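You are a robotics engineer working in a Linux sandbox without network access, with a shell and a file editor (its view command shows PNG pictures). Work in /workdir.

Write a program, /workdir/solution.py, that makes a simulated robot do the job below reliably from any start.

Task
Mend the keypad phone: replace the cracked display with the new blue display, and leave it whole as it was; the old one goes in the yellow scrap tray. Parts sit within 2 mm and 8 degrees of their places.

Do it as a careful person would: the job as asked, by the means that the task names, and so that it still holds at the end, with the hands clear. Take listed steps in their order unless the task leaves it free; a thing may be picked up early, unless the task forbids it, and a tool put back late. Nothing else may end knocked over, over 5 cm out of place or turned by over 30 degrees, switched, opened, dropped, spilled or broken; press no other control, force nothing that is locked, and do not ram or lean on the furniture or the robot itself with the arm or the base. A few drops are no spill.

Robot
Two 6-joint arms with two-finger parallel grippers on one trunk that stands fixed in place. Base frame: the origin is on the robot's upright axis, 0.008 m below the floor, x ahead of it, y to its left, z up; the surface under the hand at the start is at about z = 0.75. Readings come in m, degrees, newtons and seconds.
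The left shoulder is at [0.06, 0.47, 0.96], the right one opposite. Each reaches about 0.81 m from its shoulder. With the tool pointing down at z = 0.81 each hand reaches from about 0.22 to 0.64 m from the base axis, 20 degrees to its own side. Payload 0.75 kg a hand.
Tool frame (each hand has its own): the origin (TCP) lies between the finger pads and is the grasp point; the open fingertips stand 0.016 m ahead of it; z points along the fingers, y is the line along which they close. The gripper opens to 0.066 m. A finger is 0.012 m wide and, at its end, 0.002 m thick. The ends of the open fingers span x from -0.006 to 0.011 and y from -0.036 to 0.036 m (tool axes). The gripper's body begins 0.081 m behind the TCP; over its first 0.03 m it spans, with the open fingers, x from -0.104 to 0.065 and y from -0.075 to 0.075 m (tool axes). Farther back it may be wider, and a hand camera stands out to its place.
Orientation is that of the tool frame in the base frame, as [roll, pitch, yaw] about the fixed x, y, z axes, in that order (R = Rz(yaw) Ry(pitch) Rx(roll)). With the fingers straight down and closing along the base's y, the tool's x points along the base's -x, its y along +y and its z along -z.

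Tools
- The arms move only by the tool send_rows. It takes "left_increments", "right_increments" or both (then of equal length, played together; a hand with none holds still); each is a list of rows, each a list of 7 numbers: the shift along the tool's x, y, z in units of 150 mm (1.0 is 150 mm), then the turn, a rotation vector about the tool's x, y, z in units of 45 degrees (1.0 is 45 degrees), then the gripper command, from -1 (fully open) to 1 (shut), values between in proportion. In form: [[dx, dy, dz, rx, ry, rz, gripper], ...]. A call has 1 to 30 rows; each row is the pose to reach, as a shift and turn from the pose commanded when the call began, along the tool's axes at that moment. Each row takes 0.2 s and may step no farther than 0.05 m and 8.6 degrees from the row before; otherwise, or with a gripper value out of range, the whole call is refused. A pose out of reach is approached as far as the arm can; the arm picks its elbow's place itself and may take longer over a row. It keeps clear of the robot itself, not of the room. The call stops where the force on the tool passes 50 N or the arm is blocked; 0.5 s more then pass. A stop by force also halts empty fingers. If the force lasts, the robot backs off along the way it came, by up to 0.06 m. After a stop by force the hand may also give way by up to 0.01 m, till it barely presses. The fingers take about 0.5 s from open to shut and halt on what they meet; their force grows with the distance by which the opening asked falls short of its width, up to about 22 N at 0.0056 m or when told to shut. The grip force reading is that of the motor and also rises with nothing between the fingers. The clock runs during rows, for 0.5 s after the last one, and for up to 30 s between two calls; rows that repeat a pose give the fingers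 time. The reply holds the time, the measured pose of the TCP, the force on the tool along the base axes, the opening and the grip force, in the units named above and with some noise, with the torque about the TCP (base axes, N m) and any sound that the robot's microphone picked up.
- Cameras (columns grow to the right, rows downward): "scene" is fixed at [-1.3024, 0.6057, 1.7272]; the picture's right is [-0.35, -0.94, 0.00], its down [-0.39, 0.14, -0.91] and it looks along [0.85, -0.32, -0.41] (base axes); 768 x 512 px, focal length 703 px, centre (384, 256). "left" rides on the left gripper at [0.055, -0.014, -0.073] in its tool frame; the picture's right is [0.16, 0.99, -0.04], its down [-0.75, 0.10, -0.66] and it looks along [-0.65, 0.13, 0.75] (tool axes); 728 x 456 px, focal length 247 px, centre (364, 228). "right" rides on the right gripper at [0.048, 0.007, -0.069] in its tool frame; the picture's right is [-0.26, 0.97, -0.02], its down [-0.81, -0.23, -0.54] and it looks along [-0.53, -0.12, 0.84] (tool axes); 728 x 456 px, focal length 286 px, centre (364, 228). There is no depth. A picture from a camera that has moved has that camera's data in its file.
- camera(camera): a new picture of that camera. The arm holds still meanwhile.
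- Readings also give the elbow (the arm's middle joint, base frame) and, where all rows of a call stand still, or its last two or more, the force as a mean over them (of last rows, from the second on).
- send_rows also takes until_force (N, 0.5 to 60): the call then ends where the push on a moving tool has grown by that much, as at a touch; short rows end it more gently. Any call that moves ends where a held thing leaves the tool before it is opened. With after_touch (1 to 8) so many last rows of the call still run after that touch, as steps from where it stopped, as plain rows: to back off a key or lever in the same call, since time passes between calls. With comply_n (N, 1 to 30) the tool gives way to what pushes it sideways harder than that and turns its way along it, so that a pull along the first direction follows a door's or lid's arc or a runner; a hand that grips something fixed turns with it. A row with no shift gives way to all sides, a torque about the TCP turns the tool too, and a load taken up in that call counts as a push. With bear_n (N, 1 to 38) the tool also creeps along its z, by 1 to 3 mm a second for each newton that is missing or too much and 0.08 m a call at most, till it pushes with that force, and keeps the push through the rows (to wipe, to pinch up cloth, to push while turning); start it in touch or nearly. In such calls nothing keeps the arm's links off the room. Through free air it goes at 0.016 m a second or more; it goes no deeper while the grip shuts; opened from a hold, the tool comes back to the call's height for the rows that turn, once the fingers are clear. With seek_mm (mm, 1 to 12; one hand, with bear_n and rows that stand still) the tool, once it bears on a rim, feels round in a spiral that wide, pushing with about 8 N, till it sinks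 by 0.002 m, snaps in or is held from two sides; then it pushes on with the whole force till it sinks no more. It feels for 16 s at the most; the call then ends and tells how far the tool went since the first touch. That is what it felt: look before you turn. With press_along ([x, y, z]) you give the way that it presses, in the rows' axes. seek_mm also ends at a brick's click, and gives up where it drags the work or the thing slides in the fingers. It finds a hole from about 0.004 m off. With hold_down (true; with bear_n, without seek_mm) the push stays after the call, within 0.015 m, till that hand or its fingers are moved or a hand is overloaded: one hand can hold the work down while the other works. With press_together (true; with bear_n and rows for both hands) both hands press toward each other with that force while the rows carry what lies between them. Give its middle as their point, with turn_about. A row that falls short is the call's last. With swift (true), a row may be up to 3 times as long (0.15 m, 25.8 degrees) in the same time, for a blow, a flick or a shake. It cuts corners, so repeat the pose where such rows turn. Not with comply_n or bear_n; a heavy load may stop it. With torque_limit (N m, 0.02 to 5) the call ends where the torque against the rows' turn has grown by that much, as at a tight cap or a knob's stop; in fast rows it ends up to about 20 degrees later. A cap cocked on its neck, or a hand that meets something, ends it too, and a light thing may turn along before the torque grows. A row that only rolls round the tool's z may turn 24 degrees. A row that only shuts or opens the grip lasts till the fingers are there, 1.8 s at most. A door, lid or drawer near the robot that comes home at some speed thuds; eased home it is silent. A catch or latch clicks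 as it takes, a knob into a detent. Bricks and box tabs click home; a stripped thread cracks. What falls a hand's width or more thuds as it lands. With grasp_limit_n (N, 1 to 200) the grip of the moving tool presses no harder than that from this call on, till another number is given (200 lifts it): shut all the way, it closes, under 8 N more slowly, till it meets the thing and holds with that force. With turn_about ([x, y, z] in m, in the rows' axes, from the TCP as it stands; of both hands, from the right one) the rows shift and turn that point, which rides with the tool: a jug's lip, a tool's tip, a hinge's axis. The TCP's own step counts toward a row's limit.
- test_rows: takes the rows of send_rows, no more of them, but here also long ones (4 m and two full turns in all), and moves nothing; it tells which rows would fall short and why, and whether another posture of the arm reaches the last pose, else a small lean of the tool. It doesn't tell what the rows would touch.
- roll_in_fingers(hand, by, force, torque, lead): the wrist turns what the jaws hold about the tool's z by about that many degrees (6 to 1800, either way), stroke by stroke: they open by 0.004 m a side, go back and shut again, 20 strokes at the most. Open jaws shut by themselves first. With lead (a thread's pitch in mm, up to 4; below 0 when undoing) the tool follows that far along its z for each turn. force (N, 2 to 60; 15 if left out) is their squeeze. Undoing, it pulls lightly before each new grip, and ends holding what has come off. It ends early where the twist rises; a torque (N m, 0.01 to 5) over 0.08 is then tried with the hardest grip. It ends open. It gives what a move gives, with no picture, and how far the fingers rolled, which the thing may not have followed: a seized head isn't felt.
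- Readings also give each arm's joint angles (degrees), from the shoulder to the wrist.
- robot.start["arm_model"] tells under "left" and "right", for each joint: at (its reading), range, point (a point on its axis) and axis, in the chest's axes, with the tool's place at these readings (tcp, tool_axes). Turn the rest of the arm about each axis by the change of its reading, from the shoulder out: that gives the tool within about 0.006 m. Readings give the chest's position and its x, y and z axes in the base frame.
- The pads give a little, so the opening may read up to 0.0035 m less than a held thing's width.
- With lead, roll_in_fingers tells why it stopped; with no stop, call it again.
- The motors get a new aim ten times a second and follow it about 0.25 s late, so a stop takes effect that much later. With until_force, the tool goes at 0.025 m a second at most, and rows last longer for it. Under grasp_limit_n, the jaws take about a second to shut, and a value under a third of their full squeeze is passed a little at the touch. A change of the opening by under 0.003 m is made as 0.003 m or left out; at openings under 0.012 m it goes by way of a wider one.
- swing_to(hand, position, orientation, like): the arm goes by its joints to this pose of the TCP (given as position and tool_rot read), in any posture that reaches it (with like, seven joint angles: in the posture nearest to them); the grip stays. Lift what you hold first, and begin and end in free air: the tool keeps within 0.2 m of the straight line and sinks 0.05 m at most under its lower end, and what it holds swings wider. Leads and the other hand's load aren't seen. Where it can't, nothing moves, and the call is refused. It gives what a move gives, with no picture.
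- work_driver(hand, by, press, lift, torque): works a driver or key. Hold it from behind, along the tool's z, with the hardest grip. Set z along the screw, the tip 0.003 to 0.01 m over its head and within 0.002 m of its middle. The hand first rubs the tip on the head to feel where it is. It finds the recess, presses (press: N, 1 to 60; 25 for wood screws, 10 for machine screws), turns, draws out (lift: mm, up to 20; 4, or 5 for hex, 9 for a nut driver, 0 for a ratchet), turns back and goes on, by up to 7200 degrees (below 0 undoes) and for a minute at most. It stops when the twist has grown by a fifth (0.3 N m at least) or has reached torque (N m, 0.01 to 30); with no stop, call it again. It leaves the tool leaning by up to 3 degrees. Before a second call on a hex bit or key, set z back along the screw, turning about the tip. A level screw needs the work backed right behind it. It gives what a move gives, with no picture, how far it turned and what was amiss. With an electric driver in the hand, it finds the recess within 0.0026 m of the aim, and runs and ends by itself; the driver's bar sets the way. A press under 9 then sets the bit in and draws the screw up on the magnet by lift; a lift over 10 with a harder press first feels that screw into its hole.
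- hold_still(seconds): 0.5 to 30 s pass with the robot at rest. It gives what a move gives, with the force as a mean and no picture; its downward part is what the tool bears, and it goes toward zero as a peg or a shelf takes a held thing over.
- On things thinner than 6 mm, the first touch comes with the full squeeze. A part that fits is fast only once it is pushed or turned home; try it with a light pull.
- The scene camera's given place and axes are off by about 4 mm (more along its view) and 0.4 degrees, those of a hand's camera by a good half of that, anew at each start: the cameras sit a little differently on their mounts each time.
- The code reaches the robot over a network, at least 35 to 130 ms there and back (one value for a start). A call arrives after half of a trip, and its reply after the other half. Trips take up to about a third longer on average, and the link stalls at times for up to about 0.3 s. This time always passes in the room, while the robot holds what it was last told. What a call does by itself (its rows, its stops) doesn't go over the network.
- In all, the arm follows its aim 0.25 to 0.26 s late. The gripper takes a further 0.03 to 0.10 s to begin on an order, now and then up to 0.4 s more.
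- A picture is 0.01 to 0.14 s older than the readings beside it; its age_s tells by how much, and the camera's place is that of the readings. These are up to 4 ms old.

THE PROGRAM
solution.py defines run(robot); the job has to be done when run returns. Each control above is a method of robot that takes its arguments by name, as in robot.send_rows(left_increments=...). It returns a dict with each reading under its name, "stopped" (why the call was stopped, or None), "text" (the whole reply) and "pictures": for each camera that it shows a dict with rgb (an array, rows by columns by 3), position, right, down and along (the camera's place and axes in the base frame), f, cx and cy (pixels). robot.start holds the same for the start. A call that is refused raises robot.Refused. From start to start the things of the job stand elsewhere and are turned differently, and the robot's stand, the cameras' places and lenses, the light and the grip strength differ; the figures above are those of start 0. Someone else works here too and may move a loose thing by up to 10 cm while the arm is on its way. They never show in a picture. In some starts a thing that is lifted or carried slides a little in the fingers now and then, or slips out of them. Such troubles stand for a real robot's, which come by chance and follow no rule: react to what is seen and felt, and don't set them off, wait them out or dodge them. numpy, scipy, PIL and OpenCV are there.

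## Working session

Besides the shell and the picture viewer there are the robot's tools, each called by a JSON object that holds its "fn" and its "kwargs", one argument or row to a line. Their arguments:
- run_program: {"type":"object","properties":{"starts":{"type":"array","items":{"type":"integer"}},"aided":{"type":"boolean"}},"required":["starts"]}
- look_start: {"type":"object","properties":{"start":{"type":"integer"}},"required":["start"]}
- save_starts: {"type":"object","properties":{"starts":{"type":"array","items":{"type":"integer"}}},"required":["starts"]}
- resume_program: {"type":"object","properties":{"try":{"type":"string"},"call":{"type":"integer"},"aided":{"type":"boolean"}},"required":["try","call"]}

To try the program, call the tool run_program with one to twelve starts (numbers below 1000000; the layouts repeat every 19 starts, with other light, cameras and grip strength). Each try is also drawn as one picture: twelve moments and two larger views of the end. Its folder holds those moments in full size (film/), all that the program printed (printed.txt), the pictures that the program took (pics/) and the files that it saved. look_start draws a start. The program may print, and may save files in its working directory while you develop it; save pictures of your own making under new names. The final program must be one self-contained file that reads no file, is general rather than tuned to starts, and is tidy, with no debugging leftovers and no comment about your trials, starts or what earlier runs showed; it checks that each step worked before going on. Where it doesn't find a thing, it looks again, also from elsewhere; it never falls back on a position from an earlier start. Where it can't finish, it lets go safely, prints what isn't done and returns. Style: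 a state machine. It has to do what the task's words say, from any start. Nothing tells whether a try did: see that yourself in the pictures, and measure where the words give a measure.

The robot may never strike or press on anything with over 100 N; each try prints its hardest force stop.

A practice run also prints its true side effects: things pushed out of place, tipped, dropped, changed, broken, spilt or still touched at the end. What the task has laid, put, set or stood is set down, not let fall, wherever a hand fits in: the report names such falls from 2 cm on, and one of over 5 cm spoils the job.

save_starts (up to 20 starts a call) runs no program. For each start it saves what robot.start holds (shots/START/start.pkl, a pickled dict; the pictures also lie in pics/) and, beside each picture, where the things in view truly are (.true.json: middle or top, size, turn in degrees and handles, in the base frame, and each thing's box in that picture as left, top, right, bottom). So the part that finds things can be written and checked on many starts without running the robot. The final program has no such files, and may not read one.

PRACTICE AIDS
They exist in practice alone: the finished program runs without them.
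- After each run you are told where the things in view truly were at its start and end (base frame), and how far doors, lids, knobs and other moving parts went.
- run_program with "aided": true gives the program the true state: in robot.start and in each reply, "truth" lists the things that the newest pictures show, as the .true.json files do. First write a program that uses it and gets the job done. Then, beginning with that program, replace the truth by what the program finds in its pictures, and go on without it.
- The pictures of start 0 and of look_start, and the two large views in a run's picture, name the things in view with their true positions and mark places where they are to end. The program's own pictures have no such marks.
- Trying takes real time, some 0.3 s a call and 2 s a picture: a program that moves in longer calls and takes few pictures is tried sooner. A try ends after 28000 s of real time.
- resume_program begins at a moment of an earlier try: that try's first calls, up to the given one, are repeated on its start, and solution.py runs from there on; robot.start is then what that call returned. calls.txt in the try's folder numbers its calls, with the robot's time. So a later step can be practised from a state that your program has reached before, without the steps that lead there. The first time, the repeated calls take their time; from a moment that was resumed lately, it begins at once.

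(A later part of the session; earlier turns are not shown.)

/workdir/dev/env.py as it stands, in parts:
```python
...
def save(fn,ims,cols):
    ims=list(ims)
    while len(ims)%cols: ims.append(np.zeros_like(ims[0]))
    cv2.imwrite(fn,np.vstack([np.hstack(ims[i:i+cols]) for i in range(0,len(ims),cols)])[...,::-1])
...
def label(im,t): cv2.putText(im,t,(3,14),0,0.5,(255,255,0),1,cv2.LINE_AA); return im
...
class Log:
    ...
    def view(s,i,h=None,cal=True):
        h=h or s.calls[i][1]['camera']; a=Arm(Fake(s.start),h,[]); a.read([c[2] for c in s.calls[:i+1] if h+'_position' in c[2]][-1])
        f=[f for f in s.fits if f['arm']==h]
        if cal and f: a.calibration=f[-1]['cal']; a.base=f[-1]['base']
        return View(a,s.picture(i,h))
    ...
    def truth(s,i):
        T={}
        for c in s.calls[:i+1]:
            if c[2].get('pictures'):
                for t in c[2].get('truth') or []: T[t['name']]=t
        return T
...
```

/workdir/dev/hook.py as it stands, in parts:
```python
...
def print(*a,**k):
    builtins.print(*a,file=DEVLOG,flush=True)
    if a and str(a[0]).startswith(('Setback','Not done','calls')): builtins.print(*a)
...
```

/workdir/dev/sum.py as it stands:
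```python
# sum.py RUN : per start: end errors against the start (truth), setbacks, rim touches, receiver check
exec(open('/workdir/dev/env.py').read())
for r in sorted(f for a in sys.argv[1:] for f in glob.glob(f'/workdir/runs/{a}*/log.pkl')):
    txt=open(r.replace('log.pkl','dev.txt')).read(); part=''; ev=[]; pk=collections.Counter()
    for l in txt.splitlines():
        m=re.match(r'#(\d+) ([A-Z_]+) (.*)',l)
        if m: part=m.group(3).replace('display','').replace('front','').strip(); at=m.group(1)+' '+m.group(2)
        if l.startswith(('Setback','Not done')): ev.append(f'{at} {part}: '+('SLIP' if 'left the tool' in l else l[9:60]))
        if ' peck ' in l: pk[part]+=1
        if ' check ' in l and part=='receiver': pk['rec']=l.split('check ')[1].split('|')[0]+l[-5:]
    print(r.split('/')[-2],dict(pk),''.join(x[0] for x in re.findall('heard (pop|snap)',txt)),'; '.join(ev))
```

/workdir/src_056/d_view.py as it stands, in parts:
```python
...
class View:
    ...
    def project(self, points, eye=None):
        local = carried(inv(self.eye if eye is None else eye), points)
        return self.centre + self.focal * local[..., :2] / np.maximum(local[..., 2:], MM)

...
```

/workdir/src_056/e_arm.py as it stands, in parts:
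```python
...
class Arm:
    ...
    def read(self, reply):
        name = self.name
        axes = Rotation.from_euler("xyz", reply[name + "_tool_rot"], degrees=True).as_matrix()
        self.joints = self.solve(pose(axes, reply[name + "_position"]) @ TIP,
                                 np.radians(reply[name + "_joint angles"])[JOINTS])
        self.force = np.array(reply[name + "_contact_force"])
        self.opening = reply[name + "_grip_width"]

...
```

{"fn": "run_program", "kwargs": {
  "starts": [179,180,181,182,183,184,185,186,187,188],
  "aided": true
}}

```text
start 179: the program ran to its end; ended at 1045 s after 1340 calls; force stops 0; side effects: none; picture: runs/057_start179/film.png
truly, at the start (base frame, m): new blue display middle [0.455, -0.248, 0.731], turned 53.0 degrees; white keypad middle [0.379, -0.068, 0.74], turned -93.0 degrees; keypad phone body middle [0.41, -0.07, 0.732], turned -93.0 degrees; steel display clamp middle [0.435, -0.071, 0.74], turned -93.0 degrees; red front cover middle [0.41, -0.07, 0.741], turned -93.0 degrees; cracked display middle [0.432, -0.071, 0.738], turned -93.0 degrees; scrap top [0.436, 0.105, 0.72], turned -108.0 degrees; yellow scrap tray middle [0.436, 0.105, 0.727], turned -108.0 degrees; spare part board middle [0.457, -0.246, 0.722], turned -133.0 degrees; brass thumb nut middle [0.347, 0.355, 0.731], turned -72.0 degrees; yellow screen adapter middle [0.42, 0.379, 0.733], turned -72.0 degrees; brass thumb nut middle [0.323, 0.427, 0.731], turned -72.0 degrees; fixture parts board middle [0.407, 0.416, 0.722], turned -72.0 degrees; blue processor board middle [0.496, 0.404, 0.732], turned -72.0 degrees; leaflet middle [0.735, -0.018, 0.863], turned -94.0 degrees; red power adapter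 middle [0.396, 0.451, 0.733], turned -72.0 degrees
truly, at the end (base frame, m): new blue display middle [0.433, -0.071, 0.738], turned -93.0 degrees; white keypad middle [0.282, -0.087, 0.721], turned -91.0 degrees; keypad phone body middle [0.41, -0.07, 0.732], turned -93.0 degrees; steel display clamp middle [0.435, -0.071, 0.74], turned -93.0 degrees; red front cover middle [0.34, -0.175, 0.72], turned -91.0 degrees; cracked display middle [0.437, 0.106, 0.723], turned -107.0 degrees; scrap top [0.436, 0.105, 0.72], turned -108.0 degrees; brass thumb nut middle [0.347, 0.355, 0.731], turned -72.0 degrees; yellow screen adapter middle [0.42, 0.379, 0.733], turned -72.0 degrees; fixture parts board middle [0.407, 0.416, 0.722], turned -72.0 degrees; blue processor board middle [0.496, 0.404, 0.732], turned -72.0 degrees; green radio board middle [0.472, 0.476, 0.732], turned -72.0 degrees; spare part board middle [0.457, -0.246, 0.722], turned -133.0 degrees; board test fixture middle [0.422, 0.601, 0.743], turned -77.0 degrees; yellow scrap tray middle [0.436, 0.105, 0.727], turned -108.0 degrees
Setback: dropped
Setback: dropped
Setback: the receiver is not in its seat
Setback: the receiver is not to be seen
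Setback: the receiver is not to be seen
Setback: the receiver is not to be seen
Setback: the receiver is not to be seen
Setback: the receiver is not to be seen
Setback: the receiver is not to be seen
Setback: the receiver is not to be seen
Setback: the receiver is not to be seen
Not done: receiver in the phone; keypad in the phone; front cover in the phone
calls 1341 pictures 163 real s 973

start 180: the program ran to its end; ended at 922 s after 1395 calls; force stops 0; side effects: none; picture: runs/057_start180/film.png
truly, at the start (base frame, m): new blue display middle [0.415, -0.138, 0.719], turned 141.0 degrees; white keypad middle [0.399, 0.03, 0.725], turned -86.0 degrees; keypad phone body middle [0.427, 0.032, 0.717], turned -86.0 degrees; steel display clamp middle [0.45, 0.034, 0.724], turned -86.0 degrees; red front cover middle [0.427, 0.032, 0.726], turned -86.0 degrees; cracked display middle [0.448, 0.034, 0.723], turned -86.0 degrees; scrap top [0.456, 0.225, 0.707], turned -66.0 degrees; spare part board middle [0.415, -0.141, 0.71], turned -43.0 degrees; yellow scrap tray middle [0.456, 0.225, 0.714], turned -66.0 degrees; yellow screen adapter middle [0.349, 0.433, 0.72], turned -101.0 degrees; blue processor board middle [0.428, 0.417, 0.718], turned -101.0 degrees; brass thumb nut middle [0.275, 0.447, 0.718], turned -101.0 degrees; leaflet middle [0.683, 0.137, 0.832], turned -88.0 degrees
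truly, at the end (base frame, m): new blue display middle [0.448, 0.033, 0.723], turned -86.0 degrees; white keypad middle [0.399, 0.03, 0.725], turned -86.0 degrees; keypad phone body middle [0.427, 0.032, 0.717], turned -86.0 degrees; steel display clamp middle [0.45, 0.034, 0.724], turned -86.0 degrees; red front cover middle [0.427, 0.032, 0.726], turned -87.0 degrees; cracked display middle [0.447, 0.22, 0.71], turned -66.0 degrees; scrap top [0.456, 0.225, 0.707], turned -66.0 degrees; yellow screen adapter middle [0.349, 0.433, 0.72], turned -101.0 degrees; blue processor board middle [0.428, 0.417, 0.718], turned -101.0 degrees; fixture parts board middle [0.357, 0.469, 0.71], turned -101.0 degrees; green radio board middle [0.441, 0.487, 0.718], turned -101.0 degrees; yellow scrap tray middle [0.456, 0.225, 0.714], turned -66.0 degrees; spare part board middle [0.415, -0.141, 0.71], turned -43.0 degrees; board test fixture middle [0.391, 0.655, 0.73], turned -73.0 degrees
Setback: the views of the right camera don't agree
Setback: dropped
Setback: the left arm was stopped: stopped in row 6 (left hand): the held thing left the tool; the commanded pose is now the measured one
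Setback: dropped
Setback: dropped
calls 1396 pictures 76 real s 915

start 181: the program ran to its end; ended at 1665 s after 2194 calls; force stops 0; side effects: none; picture: runs/057_start181/film.png
truly, at the start (base frame, m): new blue display middle [0.411, -0.204, 0.747], turned -132.0 degrees; white keypad middle [0.383, 0.057, 0.754], turned -92.0 degrees; keypad phone body middle [0.415, 0.055, 0.745], turned -92.0 degrees; steel display clamp middle [0.441, 0.054, 0.753], turned -92.0 degrees; red front cover middle [0.415, 0.055, 0.755], turned -92.0 degrees; cracked display middle [0.439, 0.054, 0.751], turned -92.0 degrees; scrap top [0.458, 0.266, 0.735], turned -83.0 degrees; spare part board middle [0.408, -0.202, 0.737], turned -117.0 degrees; yellow scrap tray middle [0.458, 0.266, 0.743], turned -83.0 degrees; brass thumb nut middle [0.361, 0.479, 0.746], turned -71.0 degrees; yellow screen adapter middle [0.438, 0.506, 0.748], turned -71.0 degrees; brass thumb nut middle [0.334, 0.556, 0.746], turned -71.0 degrees
truly, at the end (base frame, m): new blue display middle [0.528, 0.187, 0.733], turned 168.0 degrees; gold mesh receiver middle [0.47, 0.052, 0.753], turned 89.0 degrees; white keypad middle [0.383, 0.056, 0.754], turned -92.0 degrees; keypad phone body middle [0.415, 0.055, 0.745], turned -92.0 degrees; steel display clamp middle [0.529, 0.191, 0.736], turned 168.0 degrees; red front cover middle [0.415, 0.055, 0.755], turned -92.0 degrees; cracked display middle [0.462, 0.265, 0.738], turned -78.0 degrees; scrap top [0.458, 0.266, 0.735], turned -83.0 degrees; brass thumb nut middle [0.361, 0.479, 0.746], turned -71.0 degrees; yellow scrap tray middle [0.458, 0.266, 0.743], turned -83.0 degrees; yellow screen adapter middle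 [0.438, 0.506, 0.748], turned -71.0 degrees; spare part board middle [0.408, -0.202, 0.737], turned -117.0 degrees; brass thumb nut middle [0.334, 0.556, 0.746], turned -71.0 degrees; fixture parts board middle [0.424, 0.546, 0.737], turned -71.0 degrees; red power adapter middle [0.411, 0.583, 0.748], turned -71.0 degrees; blue processor board middle [0.518, 0.535, 0.746], turned -71.0 degrees
Setback: dropped
Setback: the fingers don't get down beside the front cover
Setback: dropped
Setback: dropped
Setback: dropped
Setback: dropped
Setback: the fingers didn't get hold of the display clamp
Setback: the receiver is not in its seat
Setback: dropped
Setback: the receiver is not to be seen
Setback: the receiver sits askew
Setback: the receiver sits askew
Setback: the keypad sits askew
calls 2195 pictures 154 real s 1402

start 182: the program ran to its end; ended at 914 s after 1227 calls; force stops 0; side effects: none; picture: runs/057_start182/film.png
truly, at the start (base frame, m): new blue display middle [0.435, -0.274, 0.695], turned -69.0 degrees; white keypad middle [0.477, -0.105, 0.701], turned -89.0 degrees; keypad phone body middle [0.506, -0.104, 0.694], turned -89.0 degrees; steel display clamp middle [0.53, -0.104, 0.7], turned -89.0 degrees; red front cover middle [0.506, -0.104, 0.702], turned -89.0 degrees; cracked display middle [0.528, -0.104, 0.699], turned -89.0 degrees; scrap top [0.523, 0.074, 0.684], turned -92.0 degrees; yellow screen adapter middle [0.446, 0.26, 0.697], turned -104.0 degrees; yellow scrap tray middle [0.523, 0.074, 0.691], turned -92.0 degrees; brass thumb nut middle [0.378, 0.277, 0.695], turned -104.0 degrees; blue processor board middle [0.518, 0.242, 0.696], turned -104.0 degrees; fixture parts board middle [0.455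, 0.296, 0.687], turned -104.0 degrees; red power adapter middle [0.464, 0.33, 0.697], turned -104.0 degrees; spare part board middle [0.44, -0.274, 0.687], turned -58.0 degrees; brass thumb nut middle [0.396, 0.347, 0.695], turned -104.0 degrees; green radio board middle [0.536, 0.312, 0.696], turned -104.0 degrees
truly, at the end (base frame, m): new blue display middle [0.528, -0.104, 0.699], turned -90.0 degrees; white keypad middle [0.478, -0.104, 0.701], turned -89.0 degrees; keypad phone body middle [0.506, -0.104, 0.694], turned -89.0 degrees; red front cover middle [0.506, -0.104, 0.702], turned -89.0 degrees; cracked display middle [0.527, 0.072, 0.687], turned -104.0 degrees; scrap top [0.523, 0.074, 0.684], turned -92.0 degrees; red power adapter middle [0.464, 0.33, 0.697], turned -104.0 degrees; spare part board middle [0.44, -0.274, 0.687], turned -58.0 degrees; yellow screen adapter middle [0.446, 0.26, 0.697], turned -104.0 degrees; fixture parts board middle [0.455, 0.296, 0.687], turned -104.0 degrees; green radio board middle [0.536, 0.312, 0.696], turned -104.0 degrees; blue processor board middle [0.518, 0.242, 0.696], turned -104.0 degrees; board test fixture middle [0.526, 0.489, 0.706], turned -89.0 degrees; black nest plate middle [0.385, 0.634, 0.695], turned -77.0 degrees; amber pin plate middle [0.464, 0.653, 0.696], turned -77.0 degrees; plate board middle [0.464, 0.653, 0.687], turned -77.0 degrees
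Setback: dropped
Setback: dropped
Setback: dropped
Setback: dropped
calls 1228 pictures 71 real s 874

start 183: the program ran to its end; ended at 825 s after 1250 calls; force stops 0; side effects: none; picture: runs/057_start183/film.png
truly, at the start (base frame, m): new blue display middle [0.376, -0.116, 0.68], turned -65.0 degrees; white keypad middle [0.35, 0.059, 0.688], turned -87.0 degrees; keypad phone body middle [0.379, 0.061, 0.68], turned -87.0 degrees; steel display clamp middle [0.402, 0.062, 0.687], turned -87.0 degrees; red front cover middle [0.379, 0.061, 0.689], turned -87.0 degrees; cracked display middle [0.4, 0.062, 0.686], turned -87.0 degrees; scrap top [0.418, 0.218, 0.669], turned -68.0 degrees; spare part board middle [0.372, -0.119, 0.671], turned -91.0 degrees; yellow scrap tray middle [0.418, 0.218, 0.676], turned -68.0 degrees; brass thumb nut middle [0.322, 0.368, 0.68], turned -60.0 degrees; leaflet middle [0.628, 0.138, 0.797], turned -82.0 degrees; yellow screen adapter middle [0.387, 0.406, 0.682], turned -60.0 degrees; brass thumb nut middle [0.284, 0.431, 0.68], turned -60.0 degrees; fixture parts board middle [0.368, 0.439, 0.671], turned -60.0 degrees; blue processor board middle [0.455, 0.446, 0.679], turned -60.0 degrees; red power adapter middle [0.349, 0.47, 0.682], turned -60.0 degrees
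truly, at the end (base frame, m): new blue display middle [0.4, 0.062, 0.686], turned -87.0 degrees; white keypad middle [0.35, 0.059, 0.688], turned -87.0 degrees; keypad phone body middle [0.379, 0.061, 0.68], turned -87.0 degrees; steel display clamp middle [0.402, 0.062, 0.687], turned -86.0 degrees; red front cover middle [0.379, 0.061, 0.689], turned -86.0 degrees; cracked display middle [0.417, 0.218, 0.672], turned -67.0 degrees; scrap top [0.418, 0.218, 0.669], turned -68.0 degrees; brass thumb nut middle [0.322, 0.368, 0.68], turned -60.0 degrees; red power adapter middle [0.349, 0.47, 0.682], turned -60.0 degrees; fixture parts board middle [0.368, 0.439, 0.671], turned -60.0 degrees; blue processor board middle [0.455, 0.446, 0.679], turned -60.0 degrees; yellow scrap tray middle [0.418, 0.218, 0.676], turned -68.0 degrees; green radio board middle [0.418, 0.51, 0.679], turned -60.0 degrees; spare part board middle [0.372, -0.119, 0.671], turned -91.0 degrees; board test fixture middle [0.369, 0.655, 0.692], turned -87.0 degrees
Setback: dropped
Setback: dropped
calls 1251 pictures 66 real s 818

start 184: the program ran to its end; ended at 904 s after 1205 calls; force stops 0; side effects: none; picture: runs/057_start184/film.png
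truly, at the start (base frame, m): new blue display middle [0.525, 0.066, 0.751], turned -162.0 degrees; white keypad middle [0.466, -0.107, 0.759], turned -95.0 degrees; keypad phone body middle [0.496, -0.11, 0.75], turned -95.0 degrees; steel display clamp middle [0.521, -0.112, 0.758], turned -95.0 degrees; red front cover middle [0.496, -0.11, 0.76], turned -95.0 degrees; cracked display middle [0.518, -0.111, 0.756], turned -95.0 degrees; scrap top [0.457, -0.333, 0.738], turned 27.0 degrees; yellow scrap tray middle [0.457, -0.333, 0.746], turned 27.0 degrees; spare part board middle [0.524, 0.071, 0.741], turned 174.0 degrees; leaflet middle [0.731, -0.141, 0.874], turned -83.0 degrees; brass thumb nut middle [0.401, 0.374, 0.749], turned -97.0 degrees; yellow screen adapter middle [0.475, 0.365, 0.751], turned -97.0 degrees; blue processor board middle [0.553, 0.355, 0.749], turned -97.0 degrees
truly, at the end (base frame, m): new blue display middle [0.518, -0.111, 0.756], turned -95.0 degrees; gold mesh receiver middle [0.547, -0.114, 0.759], turned -95.0 degrees; white keypad middle [0.466, -0.107, 0.759], turned -94.0 degrees; keypad phone body middle [0.496, -0.11, 0.75], turned -95.0 degrees; steel display clamp middle [0.521, -0.112, 0.758], turned -95.0 degrees; red front cover middle [0.496, -0.11, 0.76], turned -94.0 degrees; cracked display middle [0.457, -0.333, 0.741], turned -140.0 degrees; scrap top [0.457, -0.332, 0.738], turned 27.0 degrees; brass thumb nut middle [0.401, 0.374, 0.749], turned -97.0 degrees; brass thumb nut middle [0.411, 0.452, 0.749], turned -97.0 degrees; yellow scrap tray middle [0.457, -0.332, 0.746], turned 27.0 degrees; red power adapter middle [0.485, 0.443, 0.751], turned -97.0 degrees; fixture parts board middle [0.48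, 0.405, 0.741], turned -97.0 degrees; green radio board middle [0.563, 0.433, 0.749], turned -97.0 degrees; spare part board middle [0.524, 0.071, 0.741], turned 174.0 degrees; board test fixture middle [0.601, 0.573, 0.761], turned -92.0 degrees
Setback: dropped
Setback: dropped
Setback: dropped
calls 1206 pictures 70 real s 869

start 185: the program ran to its end; ended at 1079 s after 1053 calls; force stops 0; side effects: none; picture: runs/057_start185/film.png
truly, at the start (base frame, m): new blue display middle [0.339, -0.243, 0.732], turned 96.0 degrees; white keypad middle [0.337, -0.117, 0.739], turned -95.0 degrees; keypad phone body middle [0.369, -0.12, 0.731], turned -95.0 degrees; steel display clamp middle [0.394, -0.122, 0.738], turned -95.0 degrees; red front cover middle [0.369, -0.12, 0.74], turned -95.0 degrees; cracked display middle [0.392, -0.122, 0.737], turned -95.0 degrees; scrap top [0.405, 0.048, 0.72], turned -83.0 degrees; yellow scrap tray middle [0.405, 0.048, 0.727], turned -83.0 degrees; spare part board middle [0.335, -0.243, 0.722], turned -92.0 degrees; leaflet middle [0.597, -0.133, 0.856], turned -100.0 degrees; brass thumb nut middle [0.331, 0.311, 0.731], turned -95.0 degrees; yellow screen adapter middle [0.409, 0.304, 0.733], turned -95.0 degrees; blue processor board middle [0.49, 0.298, 0.732], turned -95.0 degrees; fixture parts board middle [0.412, 0.343, 0.723], turned -95.0 degrees; brass thumb nut middle [0.337, 0.385, 0.731], turned -95.0 degrees; red power adapter middle [0.415, 0.379, 0.733], turned -95.0 degrees
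truly, at the end (base frame, m): new blue display middle [0.392, -0.121, 0.737], turned -95.0 degrees; keypad phone body middle [0.369, -0.12, 0.731], turned -95.0 degrees; steel display clamp middle [0.389, -0.183, 0.726], turned -95.0 degrees; red front cover middle [0.265, -0.006, 0.72], turned -90.0 degrees; cracked display middle [0.406, 0.051, 0.723], turned -37.0 degrees; scrap top [0.405, 0.048, 0.72], turned -83.0 degrees; brass thumb nut middle [0.337, 0.385, 0.731], turned -95.0 degrees; brass thumb nut middle [0.331, 0.311, 0.731], turned -95.0 degrees; red power adapter middle [0.415, 0.379, 0.733], turned -95.0 degrees; yellow screen adapter middle [0.409, 0.304, 0.733], turned -95.0 degrees; fixture parts board middle [0.412, 0.343, 0.723], turned -95.0 degrees; spare part board middle [0.335, -0.245, 0.722], turned -93.0 degrees; green radio board middle [0.496, 0.372, 0.732], turned -95.0 degrees; blue processor board middle [0.49, 0.298, 0.732], turned -95.0 degrees; board test fixture middle [0.45, 0.542, 0.743], turned -88.0 degrees; leaflet middle [0.597, -0.133, 0.856], turned -100.0 degrees
Setback: dropped
Setback: the display clamp is not where it was
Setback: the display clamp is not where it was
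Setback: the display clamp is not where it was
Setback: the display clamp is not where it was
Setback: the display clamp is not where it was
Setback: the display clamp is not where it was
Setback: the display clamp is not where it was
Setback: the display clamp is not where it was
Not done: display clamp in the phone; receiver in the phone; keypad in the phone; front cover in the phone
calls 1054 pictures 126 real s 1158

start 186: the program ran to its end; ended at 1506 s after 1915 calls; force stops 0; side effects: none; picture: runs/057_start186/film.png
truly, at the start (base frame, m): new blue display middle [0.492, 0.034, 0.768], turned -89.0 degrees; white keypad middle [0.428, -0.127, 0.775], turned -95.0 degrees; keypad phone body middle [0.461, -0.13, 0.767], turned -95.0 degrees; steel display clamp middle [0.488, -0.133, 0.775], turned -95.0 degrees; red front cover middle [0.461, -0.13, 0.776], turned -95.0 degrees; cracked display middle [0.485, -0.132, 0.773], turned -95.0 degrees; scrap top [0.489, -0.248, 0.756], turned 179.0 degrees; yellow scrap tray middle [0.489, -0.248, 0.763], turned 179.0 degrees; spare part board middle [0.496, 0.032, 0.759], turned -69.0 degrees; brass thumb nut middle [0.443, 0.284, 0.768], turned -93.0 degrees; leaflet middle [0.801, -0.116, 0.892], turned -114.0 degrees; yellow screen adapter middle [0.526, 0.28, 0.77], turned -93.0 degrees
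truly, at the end (base frame, m): new blue display middle [0.485, -0.132, 0.773], turned -95.0 degrees; gold mesh receiver middle [0.334, -0.188, 0.756], turned 176.0 degrees; white keypad middle [0.325, -0.144, 0.757], turned -90.0 degrees; keypad phone body middle [0.461, -0.13, 0.767], turned -95.0 degrees; steel display clamp middle [0.488, -0.132, 0.775], turned -95.0 degrees; red front cover middle [0.346, -0.235, 0.756], turned -91.0 degrees; cracked display middle [0.49, -0.246, 0.759], turned -165.0 degrees; scrap top [0.489, -0.248, 0.756], turned 179.0 degrees; brass thumb nut middle [0.447, 0.364, 0.768], turned -93.0 degrees; brass thumb nut middle [0.443, 0.284, 0.768], turned -93.0 degrees; red power adapter middle [0.53, 0.36, 0.77], turned -93.0 degrees; yellow scrap tray middle [0.489, -0.248, 0.763], turned 179.0 degrees; yellow screen adapter middle [0.526, 0.28, 0.77], turned -93.0 degrees; fixture parts board middle [0.528, 0.321, 0.759], turned -93.0 degrees; board test fixture middle [0.516, 0.52, 0.781], turned -105.0 degrees; green radio board middle [0.617, 0.356, 0.768], turned -93.0 degrees
Setback: dropped
Setback: dropped
Setback: dropped
Setback: dropped
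Setback: the display clamp is not where it was
Setback: the display clamp doesn't click home
Setback: the phone's body came along with the display clamp
Setback: the receiver is not in its seat
Setback: the receiver is not to be seen
Setback: the fingers didn't get hold of the receiver
Setback: the receiver is not to be seen
Setback: the receiver is not to be seen
Setback: the receiver is not to be seen
Setback: the receiver is not to be seen
Setback: the receiver is not to be seen
Setback: the receiver is not to be seen
Not done: receiver in the phone; keypad in the phone; front cover in the phone
calls 1916 pictures 202 real s 1388

start 187: the program ran to its end; ended at 713 s after 702 calls; force stops 0; side effects: none; picture: runs/057_start187/film.png
truly, at the start (base frame, m): new blue display middle [0.477, -0.081, 0.674], turned 42.0 degrees; white keypad middle [0.406, 0.079, 0.679], turned -90.0 degrees; keypad phone body middle [0.435, 0.079, 0.673], turned -90.0 degrees; steel display clamp middle [0.46, 0.079, 0.679], turned -90.0 degrees; red front cover middle [0.435, 0.079, 0.68], turned -90.0 degrees; cracked display middle [0.457, 0.079, 0.678], turned -90.0 degrees; scrap top [0.458, 0.22, 0.664], turned -97.0 degrees; yellow scrap tray middle [0.458, 0.22, 0.67], turned -97.0 degrees; brass thumb nut middle [0.394, 0.399, 0.675], turned -80.0 degrees; yellow screen adapter middle [0.471, 0.413, 0.677], turned -80.0 degrees; brass thumb nut middle [0.381, 0.471, 0.675], turned -80.0 degrees; fixture parts board middle [0.464, 0.45, 0.666], turned -80.0 degrees; blue processor board middle [0.551, 0.428, 0.675], turned -80.0 degrees; red power adapter middle [0.457, 0.485, 0.677], turned -80.0 degrees; spare part board middle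 [0.482, -0.08, 0.666], turned -122.0 degrees; leaflet middle [0.714, 0.193, 0.793], turned -92.0 degrees
truly, at the end (base frame, m): new blue display middle [0.477, -0.081, 0.674], turned 42.0 degrees; white keypad middle [0.305, 0.096, 0.664], turned -97.0 degrees; keypad phone body middle [0.435, 0.079, 0.673], turned -90.0 degrees; steel display clamp middle [0.46, 0.079, 0.679], turned -90.0 degrees; red front cover middle [0.337, 0.177, 0.664], turned -90.0 degrees; cracked display middle [0.457, 0.079, 0.678], turned -90.0 degrees; scrap top [0.458, 0.22, 0.664], turned -97.0 degrees; brass thumb nut middle [0.394, 0.399, 0.675], turned -80.0 degrees; brass thumb nut middle [0.381, 0.471, 0.675], turned -80.0 degrees; yellow screen adapter middle [0.471, 0.413, 0.677], turned -80.0 degrees; red power adapter middle [0.457, 0.485, 0.677], turned -80.0 degrees; fixture parts board middle [0.464, 0.45, 0.666], turned -80.0 degrees; yellow scrap tray middle [0.458, 0.22, 0.67], turned -97.0 degrees; blue processor board middle [0.551, 0.428, 0.675], turned -80.0 degrees; green radio board middle [0.538, 0.5, 0.675], turned -80.0 degrees; board test fixture middle [0.458, 0.636, 0.686], turned -90.0 degrees
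Setback: the new display is not to be seen
Setback: the new display is not to be seen
Setback: the new display is not to be seen
Setback: dropped
Setback: the keypad is not where it was
Setback: the keypad is not where it was
Setback: the keypad is not where it was
Setback: the keypad is not where it was
Setback: the keypad is not where it was
Setback: the keypad is not where it was
Setback: the keypad is not where it was
Setback: the keypad is not where it was
Not done: keypad on the table; display clamp on the table; cracked display in the scrap tray; new display in the phone; display clamp in the phone; receiver in the phone; keypad in the phone; front cover in the phone
calls 703 pictures 128 real s 784

start 188: the program ran to its end; ended at 835 s after 1176 calls; force stops 0; side effects: none; picture: runs/057_start188/film.png
truly, at the start (base frame, m): new blue display middle [0.358, -0.055, 0.771], turned 97.0 degrees; white keypad middle [0.377, 0.081, 0.779], turned -87.0 degrees; keypad phone body middle [0.409, 0.082, 0.771], turned -87.0 degrees; steel display clamp middle [0.436, 0.083, 0.778], turned -87.0 degrees; red front cover middle [0.409, 0.082, 0.78], turned -87.0 degrees; cracked display middle [0.433, 0.083, 0.777], turned -87.0 degrees; scrap top [0.447, 0.261, 0.759], turned -94.0 degrees; spare part board middle [0.356, -0.05, 0.762], turned -77.0 degrees; yellow scrap tray middle [0.447, 0.261, 0.766], turned -94.0 degrees; brass thumb nut middle [0.351, 0.456, 0.771], turned -52.0 degrees; yellow screen adapter middle [0.417, 0.509, 0.774], turned -52.0 degrees; leaflet middle [0.678, 0.069, 0.904], turned -83.0 degrees; brass thumb nut middle [0.3, 0.521, 0.771], turned -52.0 degrees; fixture parts board middle [0.391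, 0.542, 0.762], turned -52.0 degrees; red power adapter middle [0.367, 0.573, 0.774], turned -52.0 degrees; blue processor board middle [0.487, 0.564, 0.772], turned -52.0 degrees
truly, at the end (base frame, m): new blue display middle [0.434, 0.083, 0.777], turned -87.0 degrees; white keypad middle [0.377, 0.08, 0.779], turned -87.0 degrees; keypad phone body middle [0.409, 0.082, 0.771], turned -87.0 degrees; steel display clamp middle [0.436, 0.083, 0.778], turned -87.0 degrees; red front cover middle [0.409, 0.082, 0.78], turned -87.0 degrees; cracked display middle [0.442, 0.259, 0.762], turned -91.0 degrees; scrap top [0.447, 0.261, 0.759], turned -94.0 degrees; brass thumb nut middle [0.351, 0.456, 0.771], turned -52.0 degrees; brass thumb nut middle [0.3, 0.521, 0.771], turned -52.0 degrees; yellow scrap tray middle [0.447, 0.261, 0.766], turned -94.0 degrees; yellow screen adapter middle [0.417, 0.509, 0.774], turned -52.0 degrees; fixture parts board middle [0.391, 0.542, 0.762], turned -52.0 degrees; red power adapter middle [0.367, 0.573, 0.774], turned -52.0 degrees; blue processor board middle [0.487, 0.564, 0.772], turned -52.0 degrees; green radio board middle [0.437, 0.629, 0.772], turned -52.0 degrees; spare part board middle [0.356, -0.05, 0.762], turned -77.0 degrees
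Setback: dropped
calls 1177 pictures 65 real s 811
```

```bash
cd /workdir && cp final_056.py solution.py; python -W ignore dev/sum.py 057 | cut -c1-700
```

```text
057_start179 {'new': 1, 'clamp': 3, 'rec': '[0.8 -0.3 0.0  0.44'} pps 317 PARK keypad: dropped; 852 INSERT clamp: dropped; 1023 CHECK receiver: the receiver is not in its seat; 1024 EXAMINE receiver: the receiver is not to be seen; 1063 EXAMINE receiver: the receiver is not to be seen; 1102 EXAMINE receiver: the receiver is not to be seen; 1141 EXAMINE receiver: the receiver is not to be seen; 1180 EXAMINE receiver: the receiver is not to be seen; 1219 EXAMINE receiver: the receiver is not to be seen; 1258 EXAMINE receiver: the receiver is not to be seen; 1297 EXAMINE receiver: the receiver is not to be seen; 1336 GIVE_UP receiver:  receiver in the phone; keypad in the phone; front 
057_start180 {'new': 1, 'clamp': 1, 'rec': '[0.4 0.3 0.0  1.00', 'keypad': 1, 'cover': 1} ppss 1 CALIBRATE cover: the views of the right camera don't agree; 614 SCRAP cracked: dropped; 773 INSERT new: SLIP; 1015 INSERT keypad: dropped; 1156 INSERT cover: dropped
057_start181 {'new': 1, 'clamp': 1, 'rec': '[1.0 -0.7 -0.0  1.00', 'receiver': 11, 'keypad': 2, 'cover': 1} ppsps 221 PARK cover: dropped; 236 REACH cover: the fingers don't get down beside the front cover; 413 PARK keypad: dropped; 659 PARK clamp: dropped; 802 SCRAP cracked: dropped; 865 PARK new: dropped; 1088 GRIP clamp: the fingers didn't get hold of the display clamp; 1207 CHECK receiver: the receiver is not in its seat; 1281 PARK receiver: dropped; 1289 EXAMINE receiver: the receiver is not to be seen; 1528 CHECK receiver: the receiver sits askew; 1694 CHECK receiver: the receiver sits askew; 1961 CHECK keypad: the keypad sits askew
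057_start182 {'new': 1, 'clamp': 1, 'rec': '[0.2 -0.3 0.0  1.00', 'keypad': 2, 'cover': 1} ppss 300 PARK keypad: dropped; 633 PARK cracked: dropped; 770 INSERT new: dropped; 992 INSERT keypad: dropped
057_start183 {'new': 3, 'clamp': 1, 'rec': '[0.6 -0.3 -0.0  1.00', 'keypad': 1, 'cover': 1} ppss 241 PARK cover: dropped; 383 PARK keypad: dropped
057_start184 {'new': 3, 'clamp': 1, 'rec': '[0.8 -0.8 0.0  1.00', 'keypad': 1, 'cover': 1} ppss 343 PARK keypad: dropped; 725 PARK new: dropped; 897 INSERT clamp: dropped
057_start185 {'new': 4} pp 717 INSERT clamp: dropped; 758 REACH clamp: the display clamp is not where it was; 800 REACH clamp: the display clamp is not where it was; 842 REACH clamp: the display clamp is not where it was; 880 REACH clamp: the display clamp is not where it was; 922 REACH clamp: the display clamp is not where it was; 964 REACH clamp: the display clamp is not where it was; 1002 REACH clamp: the display clamp is not where it was; 1044 REACH clamp: the display clamp is not where it was; 1049 GIVE_UP clamp:  display clamp in the phone; receiver in the phone;
057_start186 {'new': 1, 'clamp': 2, 'rec': '[1.6 0.8 0.0  0.44'} ppps 343 PARK keypad: dropped; 660 SCRAP cracked: dropped; 797 PARK new: dropped; 949 INSERT clamp: dropped; 964 REACH clamp: the display clamp is not where it was; 1136 PRESS clamp: the display clamp doesn't click home; 1271 PULL clamp: the phone's body came along with the display clamp; 1446 CHECK receiver: the receiver is not in its seat; 1449 EXAMINE receiver: the receiver is not to be seen; 1547 GRIP receiver: the fingers didn't get hold of the receiver; 1553 EXAMINE receiver: the receiver is not to be seen; 1594 EXAMINE receiver: the receiver is not to be seen; 1633 EXAMINE receiver: the receiver is not to be seen; 1672 E
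057_start187 {} p 57 SURVEY cover: the new display is not to be seen; 75 SURVEY cover: the new display is not to be seen; 97 SURVEY cover: the new display is not to be seen; 378 PARK keypad: dropped; 419 REACH keypad: the keypad is not where it was; 461 REACH keypad: the keypad is not where it was; 499 REACH keypad: the keypad is not where it was; 533 REACH keypad: the keypad is not where it was; 575 REACH keypad: the keypad is not where it was; 617 REACH keypad: the keypad is not where it was; 651 REACH keypad: the keypad is not where it was; 693 REACH keypad: the keypad is not where it was; 698 GIVE_UP keypad:  keypad on the table; display clamp on the table; c
057_start188 {'new': 1, 'clamp': 2, 'rec': '[-0.0 0.2 0.0  1.00', 'keypad': 1, 'cover': 1} ppss 1045 INSERT cover: dropped
```

```bash
cd /workdir && cmp solution.py final_056.py && echo same
cat > dev/ev.sh <<'E'
#!/bin/bash
# ev.sh RUN_startS from to : main events
grep "^#\|DROP\|Setback\|test \|heard\|peck\|push\|press \|check\|held\|take\|down \|width\|helper\|apart\|close\|truth\|glass\|blot\|mesh\|spot\|cost\|touch" /workdir/runs/$1/dev.txt | awk -v a=$2 -v b=$3 '/^#/{n=substr($1,2)+0} n>=a && n<=b' | cut -c1-125
E
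chmod +x dev/ev.sh; dev/ev.sh 057_start185 717 805; echo; dev/ev.sh 057_start187 57 125;  dev/ev.sh 057_start187 378 465
```

```text
same
#717 INSERT display clamp
  DROP #721 display clamp at [21.15 -2.67 21.14]
      truth steel display clamp [0.389, -0.183, 0.726] -95.0 20 [0.716, 0.736]
Setback: dropped
#725 RECOVER display clamp
#727 LOOK_DOWN display clamp
#738 SEARCH display clamp
#758 PLAN display clamp
    right cost 0.2 yaw 0 lean 0 State.INSERT
#758 REACH display clamp
    #763 take [15.7 5.1 3.5 | -6.3 42.5 -7.4] view 1.00 match 0.37
Setback: the display clamp is not where it was
#763 LOOK_DOWN display clamp
#774 SEARCH display clamp
#796 PLAN display clamp
    right cost 0.3 yaw 0 lean 0 State.INSERT
#800 REACH display clamp
    #805 take [6.4 -1.8 23.4 | 4.1 44.7 6.7] view 1.00 match 0.29
Setback: the display clamp is not where it was
#805 LOOK_DOWN display clamp

#57 SURVEY front cover
      glass 0.00 -0.24 match 0.58 new display
      glass 0.00 -0.62 match 0.77 new display
      glass 0.08 -0.01 match 0.66 new display
      glass 0.07 -0.01 match 0.71 new display
Setback: the new display is not to be seen
#75 SURVEY front cover
      glass 0.07 -0.13 match 0.56 new display
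      glass 0.00 -0.27 match 0.71 new display
      glass 0.00 -0.18 match 0.62 new display
      glass 0.00 -0.55 match 0.79 new display
      glass 0.05 -0.01 match 0.74 new display
Setback: the new display is not to be seen
#97 SURVEY front cover
      glass 0.12 -0.01 match 0.63 new display
      glass 0.00 -0.60 match 0.78 new display
      glass 0.09 -0.02 match 0.73 new display
      glass 0.00 -0.23 match 0.60 new display
      glass 0.00 -0.63 match 0.70 new display
Setback: the new display is not to be seen
#119 SURVEY front cover
      glass 0.01 0.21 match 0.65 new display
      glass 0.12 -0.04 match 0.73 new display
      glass 0.02 -0.00 match 0.78 new display
      glass 0.00 -0.38 match 0.60 new display
      glass 0.00 -0.22 match 0.80 new display
      glass 0.00 -0.10 match 0.62 new display
      glass 0.06 -0.01 match 0.64 new display
#378 PARK keypad
    spot [300.   100.   665.59] yaw 0 cost 1.1 margin 16
  DROP #382 keypad at [-107.28   19.21   26.85]
      truth white keypad [0.305, 0.096, 0.664] -97.0 180 [0.66, 0.669]
      truth keypad phone body [0.435, 0.079, 0.673] -90.0 0 [0.669, 0.677]
Setback: dropped
#386 RECOVER keypad
#388 LOOK_DOWN keypad
#399 SEARCH keypad
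#419 PLAN keypad
    left cost 12.6 yaw 0 lean 0 State.PARK
#419 REACH keypad
    #424 take [-4.4 -2.0 -2.3 | -7.1 30.0 -13.6] view 1.00 match 0.37
Setback: the keypad is not where it was
#424 LOOK_DOWN keypad
#435 SEARCH keypad
#457 PLAN keypad
    left cost 13.1 yaw 180 lean 0 State.PARK
#461 REACH keypad
    #466 take [3.1 0.4 13.3 | 4.2 19.6 -2.5] view 1.00 match 0.33
Setback: the keypad is not where it was
```

```bash
cd /workdir && cat dev/env.py dev/fv.py
```

```text
import glob, pickle, json, time, sys, numpy as np, cv2
np.set_printoptions(precision=3, suppress=True, linewidth=200)
for _f in sorted(glob.glob('/workdir/src/[a-y]_*.py')): exec(compile(open(_f).read(),_f,'exec'))
class Fake:
    class Refused(Exception): pass
    def __init__(s,start): s.start=start
    def test_rows(s,**k): return {'text':'every row is in reach'}
def save(fn,ims,cols):
    ims=list(ims)
    while len(ims)%cols: ims.append(np.zeros_like(ims[0]))
    cv2.imwrite(fn,np.vstack([np.hstack(ims[i:i+cols]) for i in range(0,len(ims),cols)])[...,::-1])
def draw(v,items,size=500,margin=25,mask=True):
    """items: (shape, frame); crop around them, rotated 180"""
    P=[v.trace(s,f)[1] for s,f in items]; A=np.clip(np.vstack(P),0,[727,455]) if P else np.array([[150,0],[600,450]])
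    c=(A.min(0)+A.max(0))/2; h=(A.max(0)-A.min(0)).max()/2+margin; k=size/2/h
    M=np.array([[-k,0,size/2+k*c[0]],[0,-k,size/2+k*c[1]]])
    im=255*(v.rgb/255)**0.75
    if mask: im[...,2]+=(1-v.clear)*50
    im=cv2.warpAffine(np.clip(im,0,255).astype(np.uint8),M,(size,size),flags=cv2.INTER_CUBIC)
    for p,col in zip(P,[(0,255,255),(255,0,255),(255,255,0),(0,0,255)]*3):
        for q in p@M[:,:2].T+M[:,2]:
            if abs(q).max()<3000: cv2.circle(im,(int(q[0]*16),int(q[1]*16)),14,col,-1,cv2.LINE_AA,4)
    return im
def label(im,t): cv2.putText(im,t,(3,14),0,0.5,(255,255,0),1,cv2.LINE_AA); return im
def shot(s):
    d=pickle.load(open(f'/workdir/shots/{s}/start.pkl','rb')); T={}
    for f in glob.glob(f'/workdir/shots/{s}/pics/*.true.json'):
        j=json.load(open(f)); j=j if isinstance(j,list) else [v for v in j.values() if isinstance(v,list)][0]
        for t in j: T[t['name']]=t
    return d,T
def fmt(g): return ' '.join(f'{x:6.2f}' for x in np.r_[g[:3]/MM,g[3:]/DEG])
class Log:
    def __init__(s,run):
        s.dir=glob.glob(f'/workdir/runs/{run}')[0]; s.d=pickle.load(open(s.dir+'/log.pkl','rb')); s.calls=s.d['calls']; s.fits=s.d['fits']; s.start=s.calls[0][2]
        s.cams=[i for i,c in enumerate(s.calls) if c[0]=='camera']
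    def file(s,i,h):
        fs=sorted([f for f in glob.glob(s.dir+'/pics/*.png') if '/000_' not in f],key=lambda f:int(f.split('/')[-1].split('_')[0]))
        return fs[s.cams.index(i)-len(s.cams)] if i else f'{s.dir}/pics/000_{h}.png'
    def picture(s,i,h):
        p=dict(s.calls[i][2]['pictures'][h]); p['rgb']=cv2.imread(s.file(i,h))[...,::-1]; return p
    def view(s,i,h=None,cal=True):
        h=h or s.calls[i][1]['camera']; a=Arm(Fake(s.start),h,[]); a.read([c[2] for c in s.calls[:i+1] if h+'_position' in c[2]][-1])
        f=[f for f in s.fits if f['arm']==h]
        if cal and f: a.calibration=f[-1]['cal']; a.base=f[-1]['base']
        return View(a,s.picture(i,h))
    def fitview(s,f):
        v=s.view(f['call'],f['arm']); v.arm.calibration=f['cal']; v.arm.base=f['base']; v.refresh(); return v,Shape(*[np.float64(x) for x in f['shape']])
    def truth(s,i):
        T={}
        for c in s.calls[:i+1]:
            if c[2].get('pictures'):
                for t in c[2].get('truth') or []: T[t['name']]=t
        return T
def joints_log(L,h):
    a=Arm(Fake(L.start),h,[]); T=a.forward(a.joints); aim=a.joints; out=[]
    for i,(n,kw,rep) in enumerate(L.calls):
        if n!='send_rows' or h+'_increments' not in kw: continue
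        r=np.array(kw[h+'_increments'][-1]); T=T@pose(rotation(r[3:6]*45*DEG),r[:3]*0.15); q0=a.joints; a.read(rep); aim=a.solve(T,a.joints)
        out.append((i,a.joints/DEG,(a.joints-q0)/DEG,(aim-a.joints)/DEG,a.force,len(kw[h+'_increments'])))
    return out
# usage: fv.py RUN size cols call[:use] ...   draws the used fits
import sys; exec(open('/workdir/dev/env.py').read())
L=Log(sys.argv[1]); size=int(sys.argv[2]); cols=int(sys.argv[3]); ims=[]
for a in sys.argv[4:]:
    c=int(a.split(':')[0]); u=a.split(':')[1] if ':' in a else None
    fs=[f for f in L.fits if f['call']==c and f.get('use') and (u is None or f['use']==u)]
    if fs:
        v,_=L.fitview(fs[0]); items=[(L.fitview(f)[1],f['frame']) for f in fs]
    else: v=L.view(c); items=[]
    ims.append(label(draw(v,items,size),f"{c} "+' '.join(f"{f['use']} {f['matched']:.2f}" for f in fs)))
save('/workdir/tmp/m0.png',ims,cols)
```

```bash
cd /workdir && grep -h -A1 "DROP" runs/057_start*/dev.txt | grep -v "^--" | paste - - | sed 's/  */ /g; s/truth//' | cut -c1-140; cat > dev/t68.py <<'E'
# real slips: where, and how the part lay afterwards
exec(open('/workdir/dev/env.py').read())
key={'front cover':'red front cover','keypad':'white keypad','display clamp':'steel display clamp','cracked display':'cracked display','new display':'new blue display','receiver':'gold mesh receiver'}
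for f in sorted(glob.glob('/workdir/runs/0[2-5][0-9]_start*/dev.txt')):
    txt=open(f).read()
    if 'left the tool' not in txt: continue
    try: L=Log(f.split('/')[-2])
    except Exception: continue
    for l in txt.splitlines():
        m=re.match(r'#(\d+) ([A-Z_]+) (.*)',l)
        if m: st=m
        m=re.match(r' +#(\d+) heard .*row (\d+).*left the tool',l)
        if m:
            i=int(m.group(1)); nx=[c for c in L.cams if c>i][:1]
            T=L.truth(nx[0]) if nx else {}; t=T.get(key.get(st.group(3))); b=T.get('keypad phone body'); r=T.get('gold mesh receiver')
            if not t: continue
            h=[k for k in L.calls[i][1] if 'incr' in k][0][:-11]
            print(f.split('/')[-2],st.group(2),st.group(3),'+%d'%(i-int(st.group(1))),'fall %.0f'%((L.calls[i][2][h+'_position'][2]-0.015-t['centre'][2])*1e3),'tilt',t['tilt'],np.round((np.array(t['centre'])-b['centre'])*1e3), ('rec',np.round((np.array(r['centre'])-t['centre'])*1e3),r['tilt']) if 'clamp' in st.group(3) and r else '')
E
python -W ignore dev/t68.py
```

```text
 DROP #321 keypad at [-124.01 -26.49 22.46]	  white keypad [0.294, -0.089, 0.721] -87.0 0 [0.715, 0.726]
 DROP #856 display clamp at [-62.57 23.03 30.05]	  steel display clamp [0.301, -0.029, 0.724] -84.0 11 [0.715, 0.734]
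 DROP #618 cracked display at [ 33.71 189.05 27.45]	  cracked display [0.447, 0.22, 0.71] -66.0 0 [0.707, 0.712]
 DROP #1017 keypad at [-136.89 39.16 24.7 ]	  white keypad [0.289, 0.059, 0.708] -79.0 0 [0.703, 0.713]
 DROP #1162 front cover at [ 9.15 0.26 33.2 ]	  red front cover [0.428, 0.036, 0.728] -85.0 9 [0.72, 0.736]
 DROP #225 front cover at [-64.95 109.03 27.76]	  red front cover [0.369, 0.145, 0.735] -94.0 0 [0.73, 0.739]
 DROP #417 keypad at [-113.57 13.72 25.69]	  white keypad [0.308, 0.059, 0.742] -79.0 12 [0.73, 0.753]
 DROP #668 display clamp at [-133.87 -57.75 12.95]	  steel display clamp [0.276, 0.005, 0.733] -89.0 0 [0.73, 0.736]
 DROP #811 cracked display at [ 40.95 211.1 13.94]	  cracked display [0.462, 0.265, 0.738] -78.0 0 [0.735, 0.74]
 DROP #869 new display at [-132.8 -69.22 22.17]	  new blue display [0.304, -0.046, 0.733] -100.0 0 [0.73, 0.736]
 DROP #1283 receiver at [-109.25 -16.22 23.34]	  gold mesh receiver [0.303, 0.042, 0.734] -168.0 90 [0.73, 0.737]
 DROP #304 keypad at [-89.39 -19.11 27.21]	  white keypad [0.455, -0.114, 0.702] -90.0 0 [0.698, 0.706]
 DROP #637 cracked display at [-158.5 103.82 24.89]	  cracked display [0.353, -0.006, 0.683] -92.0 0 [0.681, 0.686]
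 DROP #776 new display at [19.39 -4.88 22.28]	  new blue display [0.532, -0.104, 0.7] -91.0 2 [0.696, 0.703]
 DROP #996 keypad at [-67.89 -14.29 29.16]	  white keypad [0.399, -0.127, 0.685] -79.0 0 [0.681, 0.69]
 DROP #245 front cover at [-61.11 102.52 26.94]	  red front cover [0.329, 0.142, 0.669] -100.0 0 [0.665, 0.673]
 DROP #387 keypad at [-100.9 20.56 23.25]	  white keypad [0.33, 0.066, 0.689] -88.0 0 [0.684, 0.694]
 DROP #347 keypad at [-122.93 -34.51 24.5 ]	  white keypad [0.382, -0.131, 0.74] -97.0 0 [0.734, 0.745]
 DROP #734 new display at [-153.86 63.19 21.48]	  new blue display [0.35, -0.035, 0.737] -105.0 0 [0.734, 0.74]
 DROP #901 display clamp at [-57.87 -51.32 24.72]	  steel display clamp [0.4, -0.175, 0.747] -91.0 2 [0.743, 0.751]
 DROP #721 display clamp at [21.15 -2.67 21.14]	  steel display clamp [0.389, -0.183, 0.726] -95.0 20 [0.716, 0.736]
 DROP #347 keypad at [-133.48 -22.23 24.07]	  white keypad [0.33, -0.14, 0.757] -89.0 0 [0.752, 0.762]
 DROP #664 cracked display at [ 28.44 -38.16 26.03]	  cracked display [0.485, -0.146, 0.775] -83.0 0 [0.772, 0.778]
 DROP #804 new display at [-128.02 108.39 25.8 ]	  new blue display [0.34, -0.009, 0.755] -107.0 0 [0.752, 0.758]
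 DROP #953 display clamp at [-142.69 38.32 32.57]	  steel display clamp [0.286, -0.074, 0.755] -93.0 0 [0.752, 0.757]
 DROP #382 keypad at [-107.28 19.21 26.85]	  white keypad [0.305, 0.096, 0.664] -97.0 180 [0.66, 0.669]
 DROP #1049 front cover at [-73.68 109.79 28.93]	  red front cover [0.295, 0.226, 0.76] -91.0 0 [0.755, 0.764]
029_start14 INSERT front cover +58 fall 15 tilt 9 [-1. -5. 11.] 
030_start105 INSERT keypad +35 fall 6 tilt 2 [-31.   0.  10.] 
030_start105 LIFT front cover +4 fall 5 tilt 0 [-78. 131. -10.] 
030_start3 SCRAP cracked display +2 fall 52 tilt 0 [-68. 108. -11.] 
035_start102 PARK cracked display +5 fall 24 tilt 0 [-160.   87.  -11.] 
035_start107 INSERT new display +2 fall 27 tilt 0 [25. -3.  7.] 
035_start108 INSERT front cover +8 fall 4 tilt 0 [ 0.  0. 10.] 
035_start108 RECOVER front cover +1 fall 4 tilt 0 [ 0.  0. 10.] 
037_start112 INSERT new display +6 fall 27 tilt 3 [24. -3.  7.] 
037_start118 INSERT new display +4 fall 46 tilt 0 [ 34.  93. -12.] 
039_start116 SCRAP cracked display +9 fall 20 tilt 0 [ 39. 156.  -8.] 
040_start124 INSERT new display +10 fall 16 tilt 0 [22.  2.  8.] 
040_start124 INSERT front cover +4 fall 43 tilt 0 [-39. 123. -10.] 
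040_start128 INSERT front cover +4 fall 34 tilt 12 [-62.  66.  -6.] 
040_start129 INSERT new display +19 fall 5 tilt 2 [21. -2.  7.] 
040_start129 INSERT front cover +4 fall 27 tilt 9 [-68. -67.   5.] 
040_start131 INSERT display clamp +6 fall 24 tilt 4 [24.  2. 10.] ('rec', array([28.,  2.,  3.]), 4)
040_start132 PARK cracked display +9 fall 10 tilt 0 [-56. 107. -13.] 
053_start155 SCRAP cracked display +4 fall 52 tilt 0 [-63. 114. -11.] 
053_start158 INSERT front cover +4 fall 41 tilt 0 [-63.  71.  -9.] 
053_start158 INSERT front cover +6 fall 18 tilt 15 [ 0.  8. 12.] 
053_start160 INSERT display clamp +6 fall 22 tilt 6 [25.  4. 10.] ('rec', array([26., -1.,  1.]), 6)
053_start164 INSERT new display +41 fall 14 tilt 0 [24.  0.  7.] 
053_start165 PULL display clamp +30 fall 35 tilt 0 [25. -2.  8.] ('rec', array([26., -1.,  1.]), 0)
054_start165 PULL display clamp +22 fall 32 tilt 0 [25. -2.  8.] ('rec', array([26., -1.,  1.]), 0)
055_start167 INSERT display clamp +65 fall 1 tilt 0 [27. -3.  8.] ('rec', array([28., -2.,  1.]), 0)
055_start169 INSERT new display +12 fall 15 tilt 0 [28.  0.  7.] 
055_start169 INSERT display clamp +49 fall 5 tilt 0 [27.  2.  7.] ('rec', array([28.,  1.,  2.]), 0)
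055_start170 INSERT new display +4 fall 48 tilt 0 [ -3. -86. -13.] 
055_start171 INSERT display clamp +4 fall 41 tilt 12 [-106.   43.   -7.] ('rec', array([65., 45., -6.]), 0)
057_start180 INSERT new display +4 fall 47 tilt 0 [-106.  -30.  -11.] 
```

```bash
cd /workdir && cat > dev/t69.py <<'E'
# crops round a thing's true place in given pictures:  RUN name size cols halfpx calls..
exec(open('/workdir/dev/env.py').read())
ims=[]
for arg in sys.argv[3:]:
    run,name,half,calls=arg.split(':'); L=Log(run); half=int(half)
    a,b=map(int,calls.split('-'))
    for c in [c for c in L.cams if a<=c<=b]:
        t=[t for n,t in L.truth(c).items() if name in n]
        if not t: continue
        v=L.view(c); p=v.project(np.array([t[0]['centre']]))[0]
        if not (0<p[0]<728 and 0<p[1]<456): continue
        size=int(sys.argv[1]); k=size/2/half; M=np.array([[-k,0,size/2+k*p[0]],[0,-k,size/2+k*p[1]]])
        ims.append(label(cv2.warpAffine(np.uint8(255*(v.rgb/255)**0.8),M,(size,size),flags=cv2.INTER_CUBIC),f'{run[-3:]} {c}'))
    print(run,t[0]['centre'],t[0]['yaw'],t[0]['tilt'],t[0]['foot_top_z'])
save('/workdir/tmp/m0.png',ims,int(sys.argv[2]))
E
python -W ignore dev/t69.py 220 6 057_start187:new:50:57-137 057_start185:clamp:90:727-763 057_start186:receiver:70:1449-1462 057_start186:receiver:70:1535-1565 057_start179:receiver:90:1024-1036; grep "truth gold" runs/057_start179/dev.txt | uniq -c
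```

```text
057_start187 [0.477, -0.081, 0.674] 42.0 0 [0.671, 0.676]
057_start185 [0.389, -0.183, 0.726] -95.0 20 [0.716, 0.736]
057_start186 [0.516, -0.135, 0.777] -96.0 90 [0.773, 0.78]
057_start186 [0.516, -0.135, 0.777] -96.0 90 [0.773, 0.78]
057_start179 [0.466, -0.066, 0.743] 88.0 90 [0.74, 0.747]
      1       truth gold mesh receiver [0.466, -0.066, 0.743] 88.0 90 [0.74, 0.747]
```

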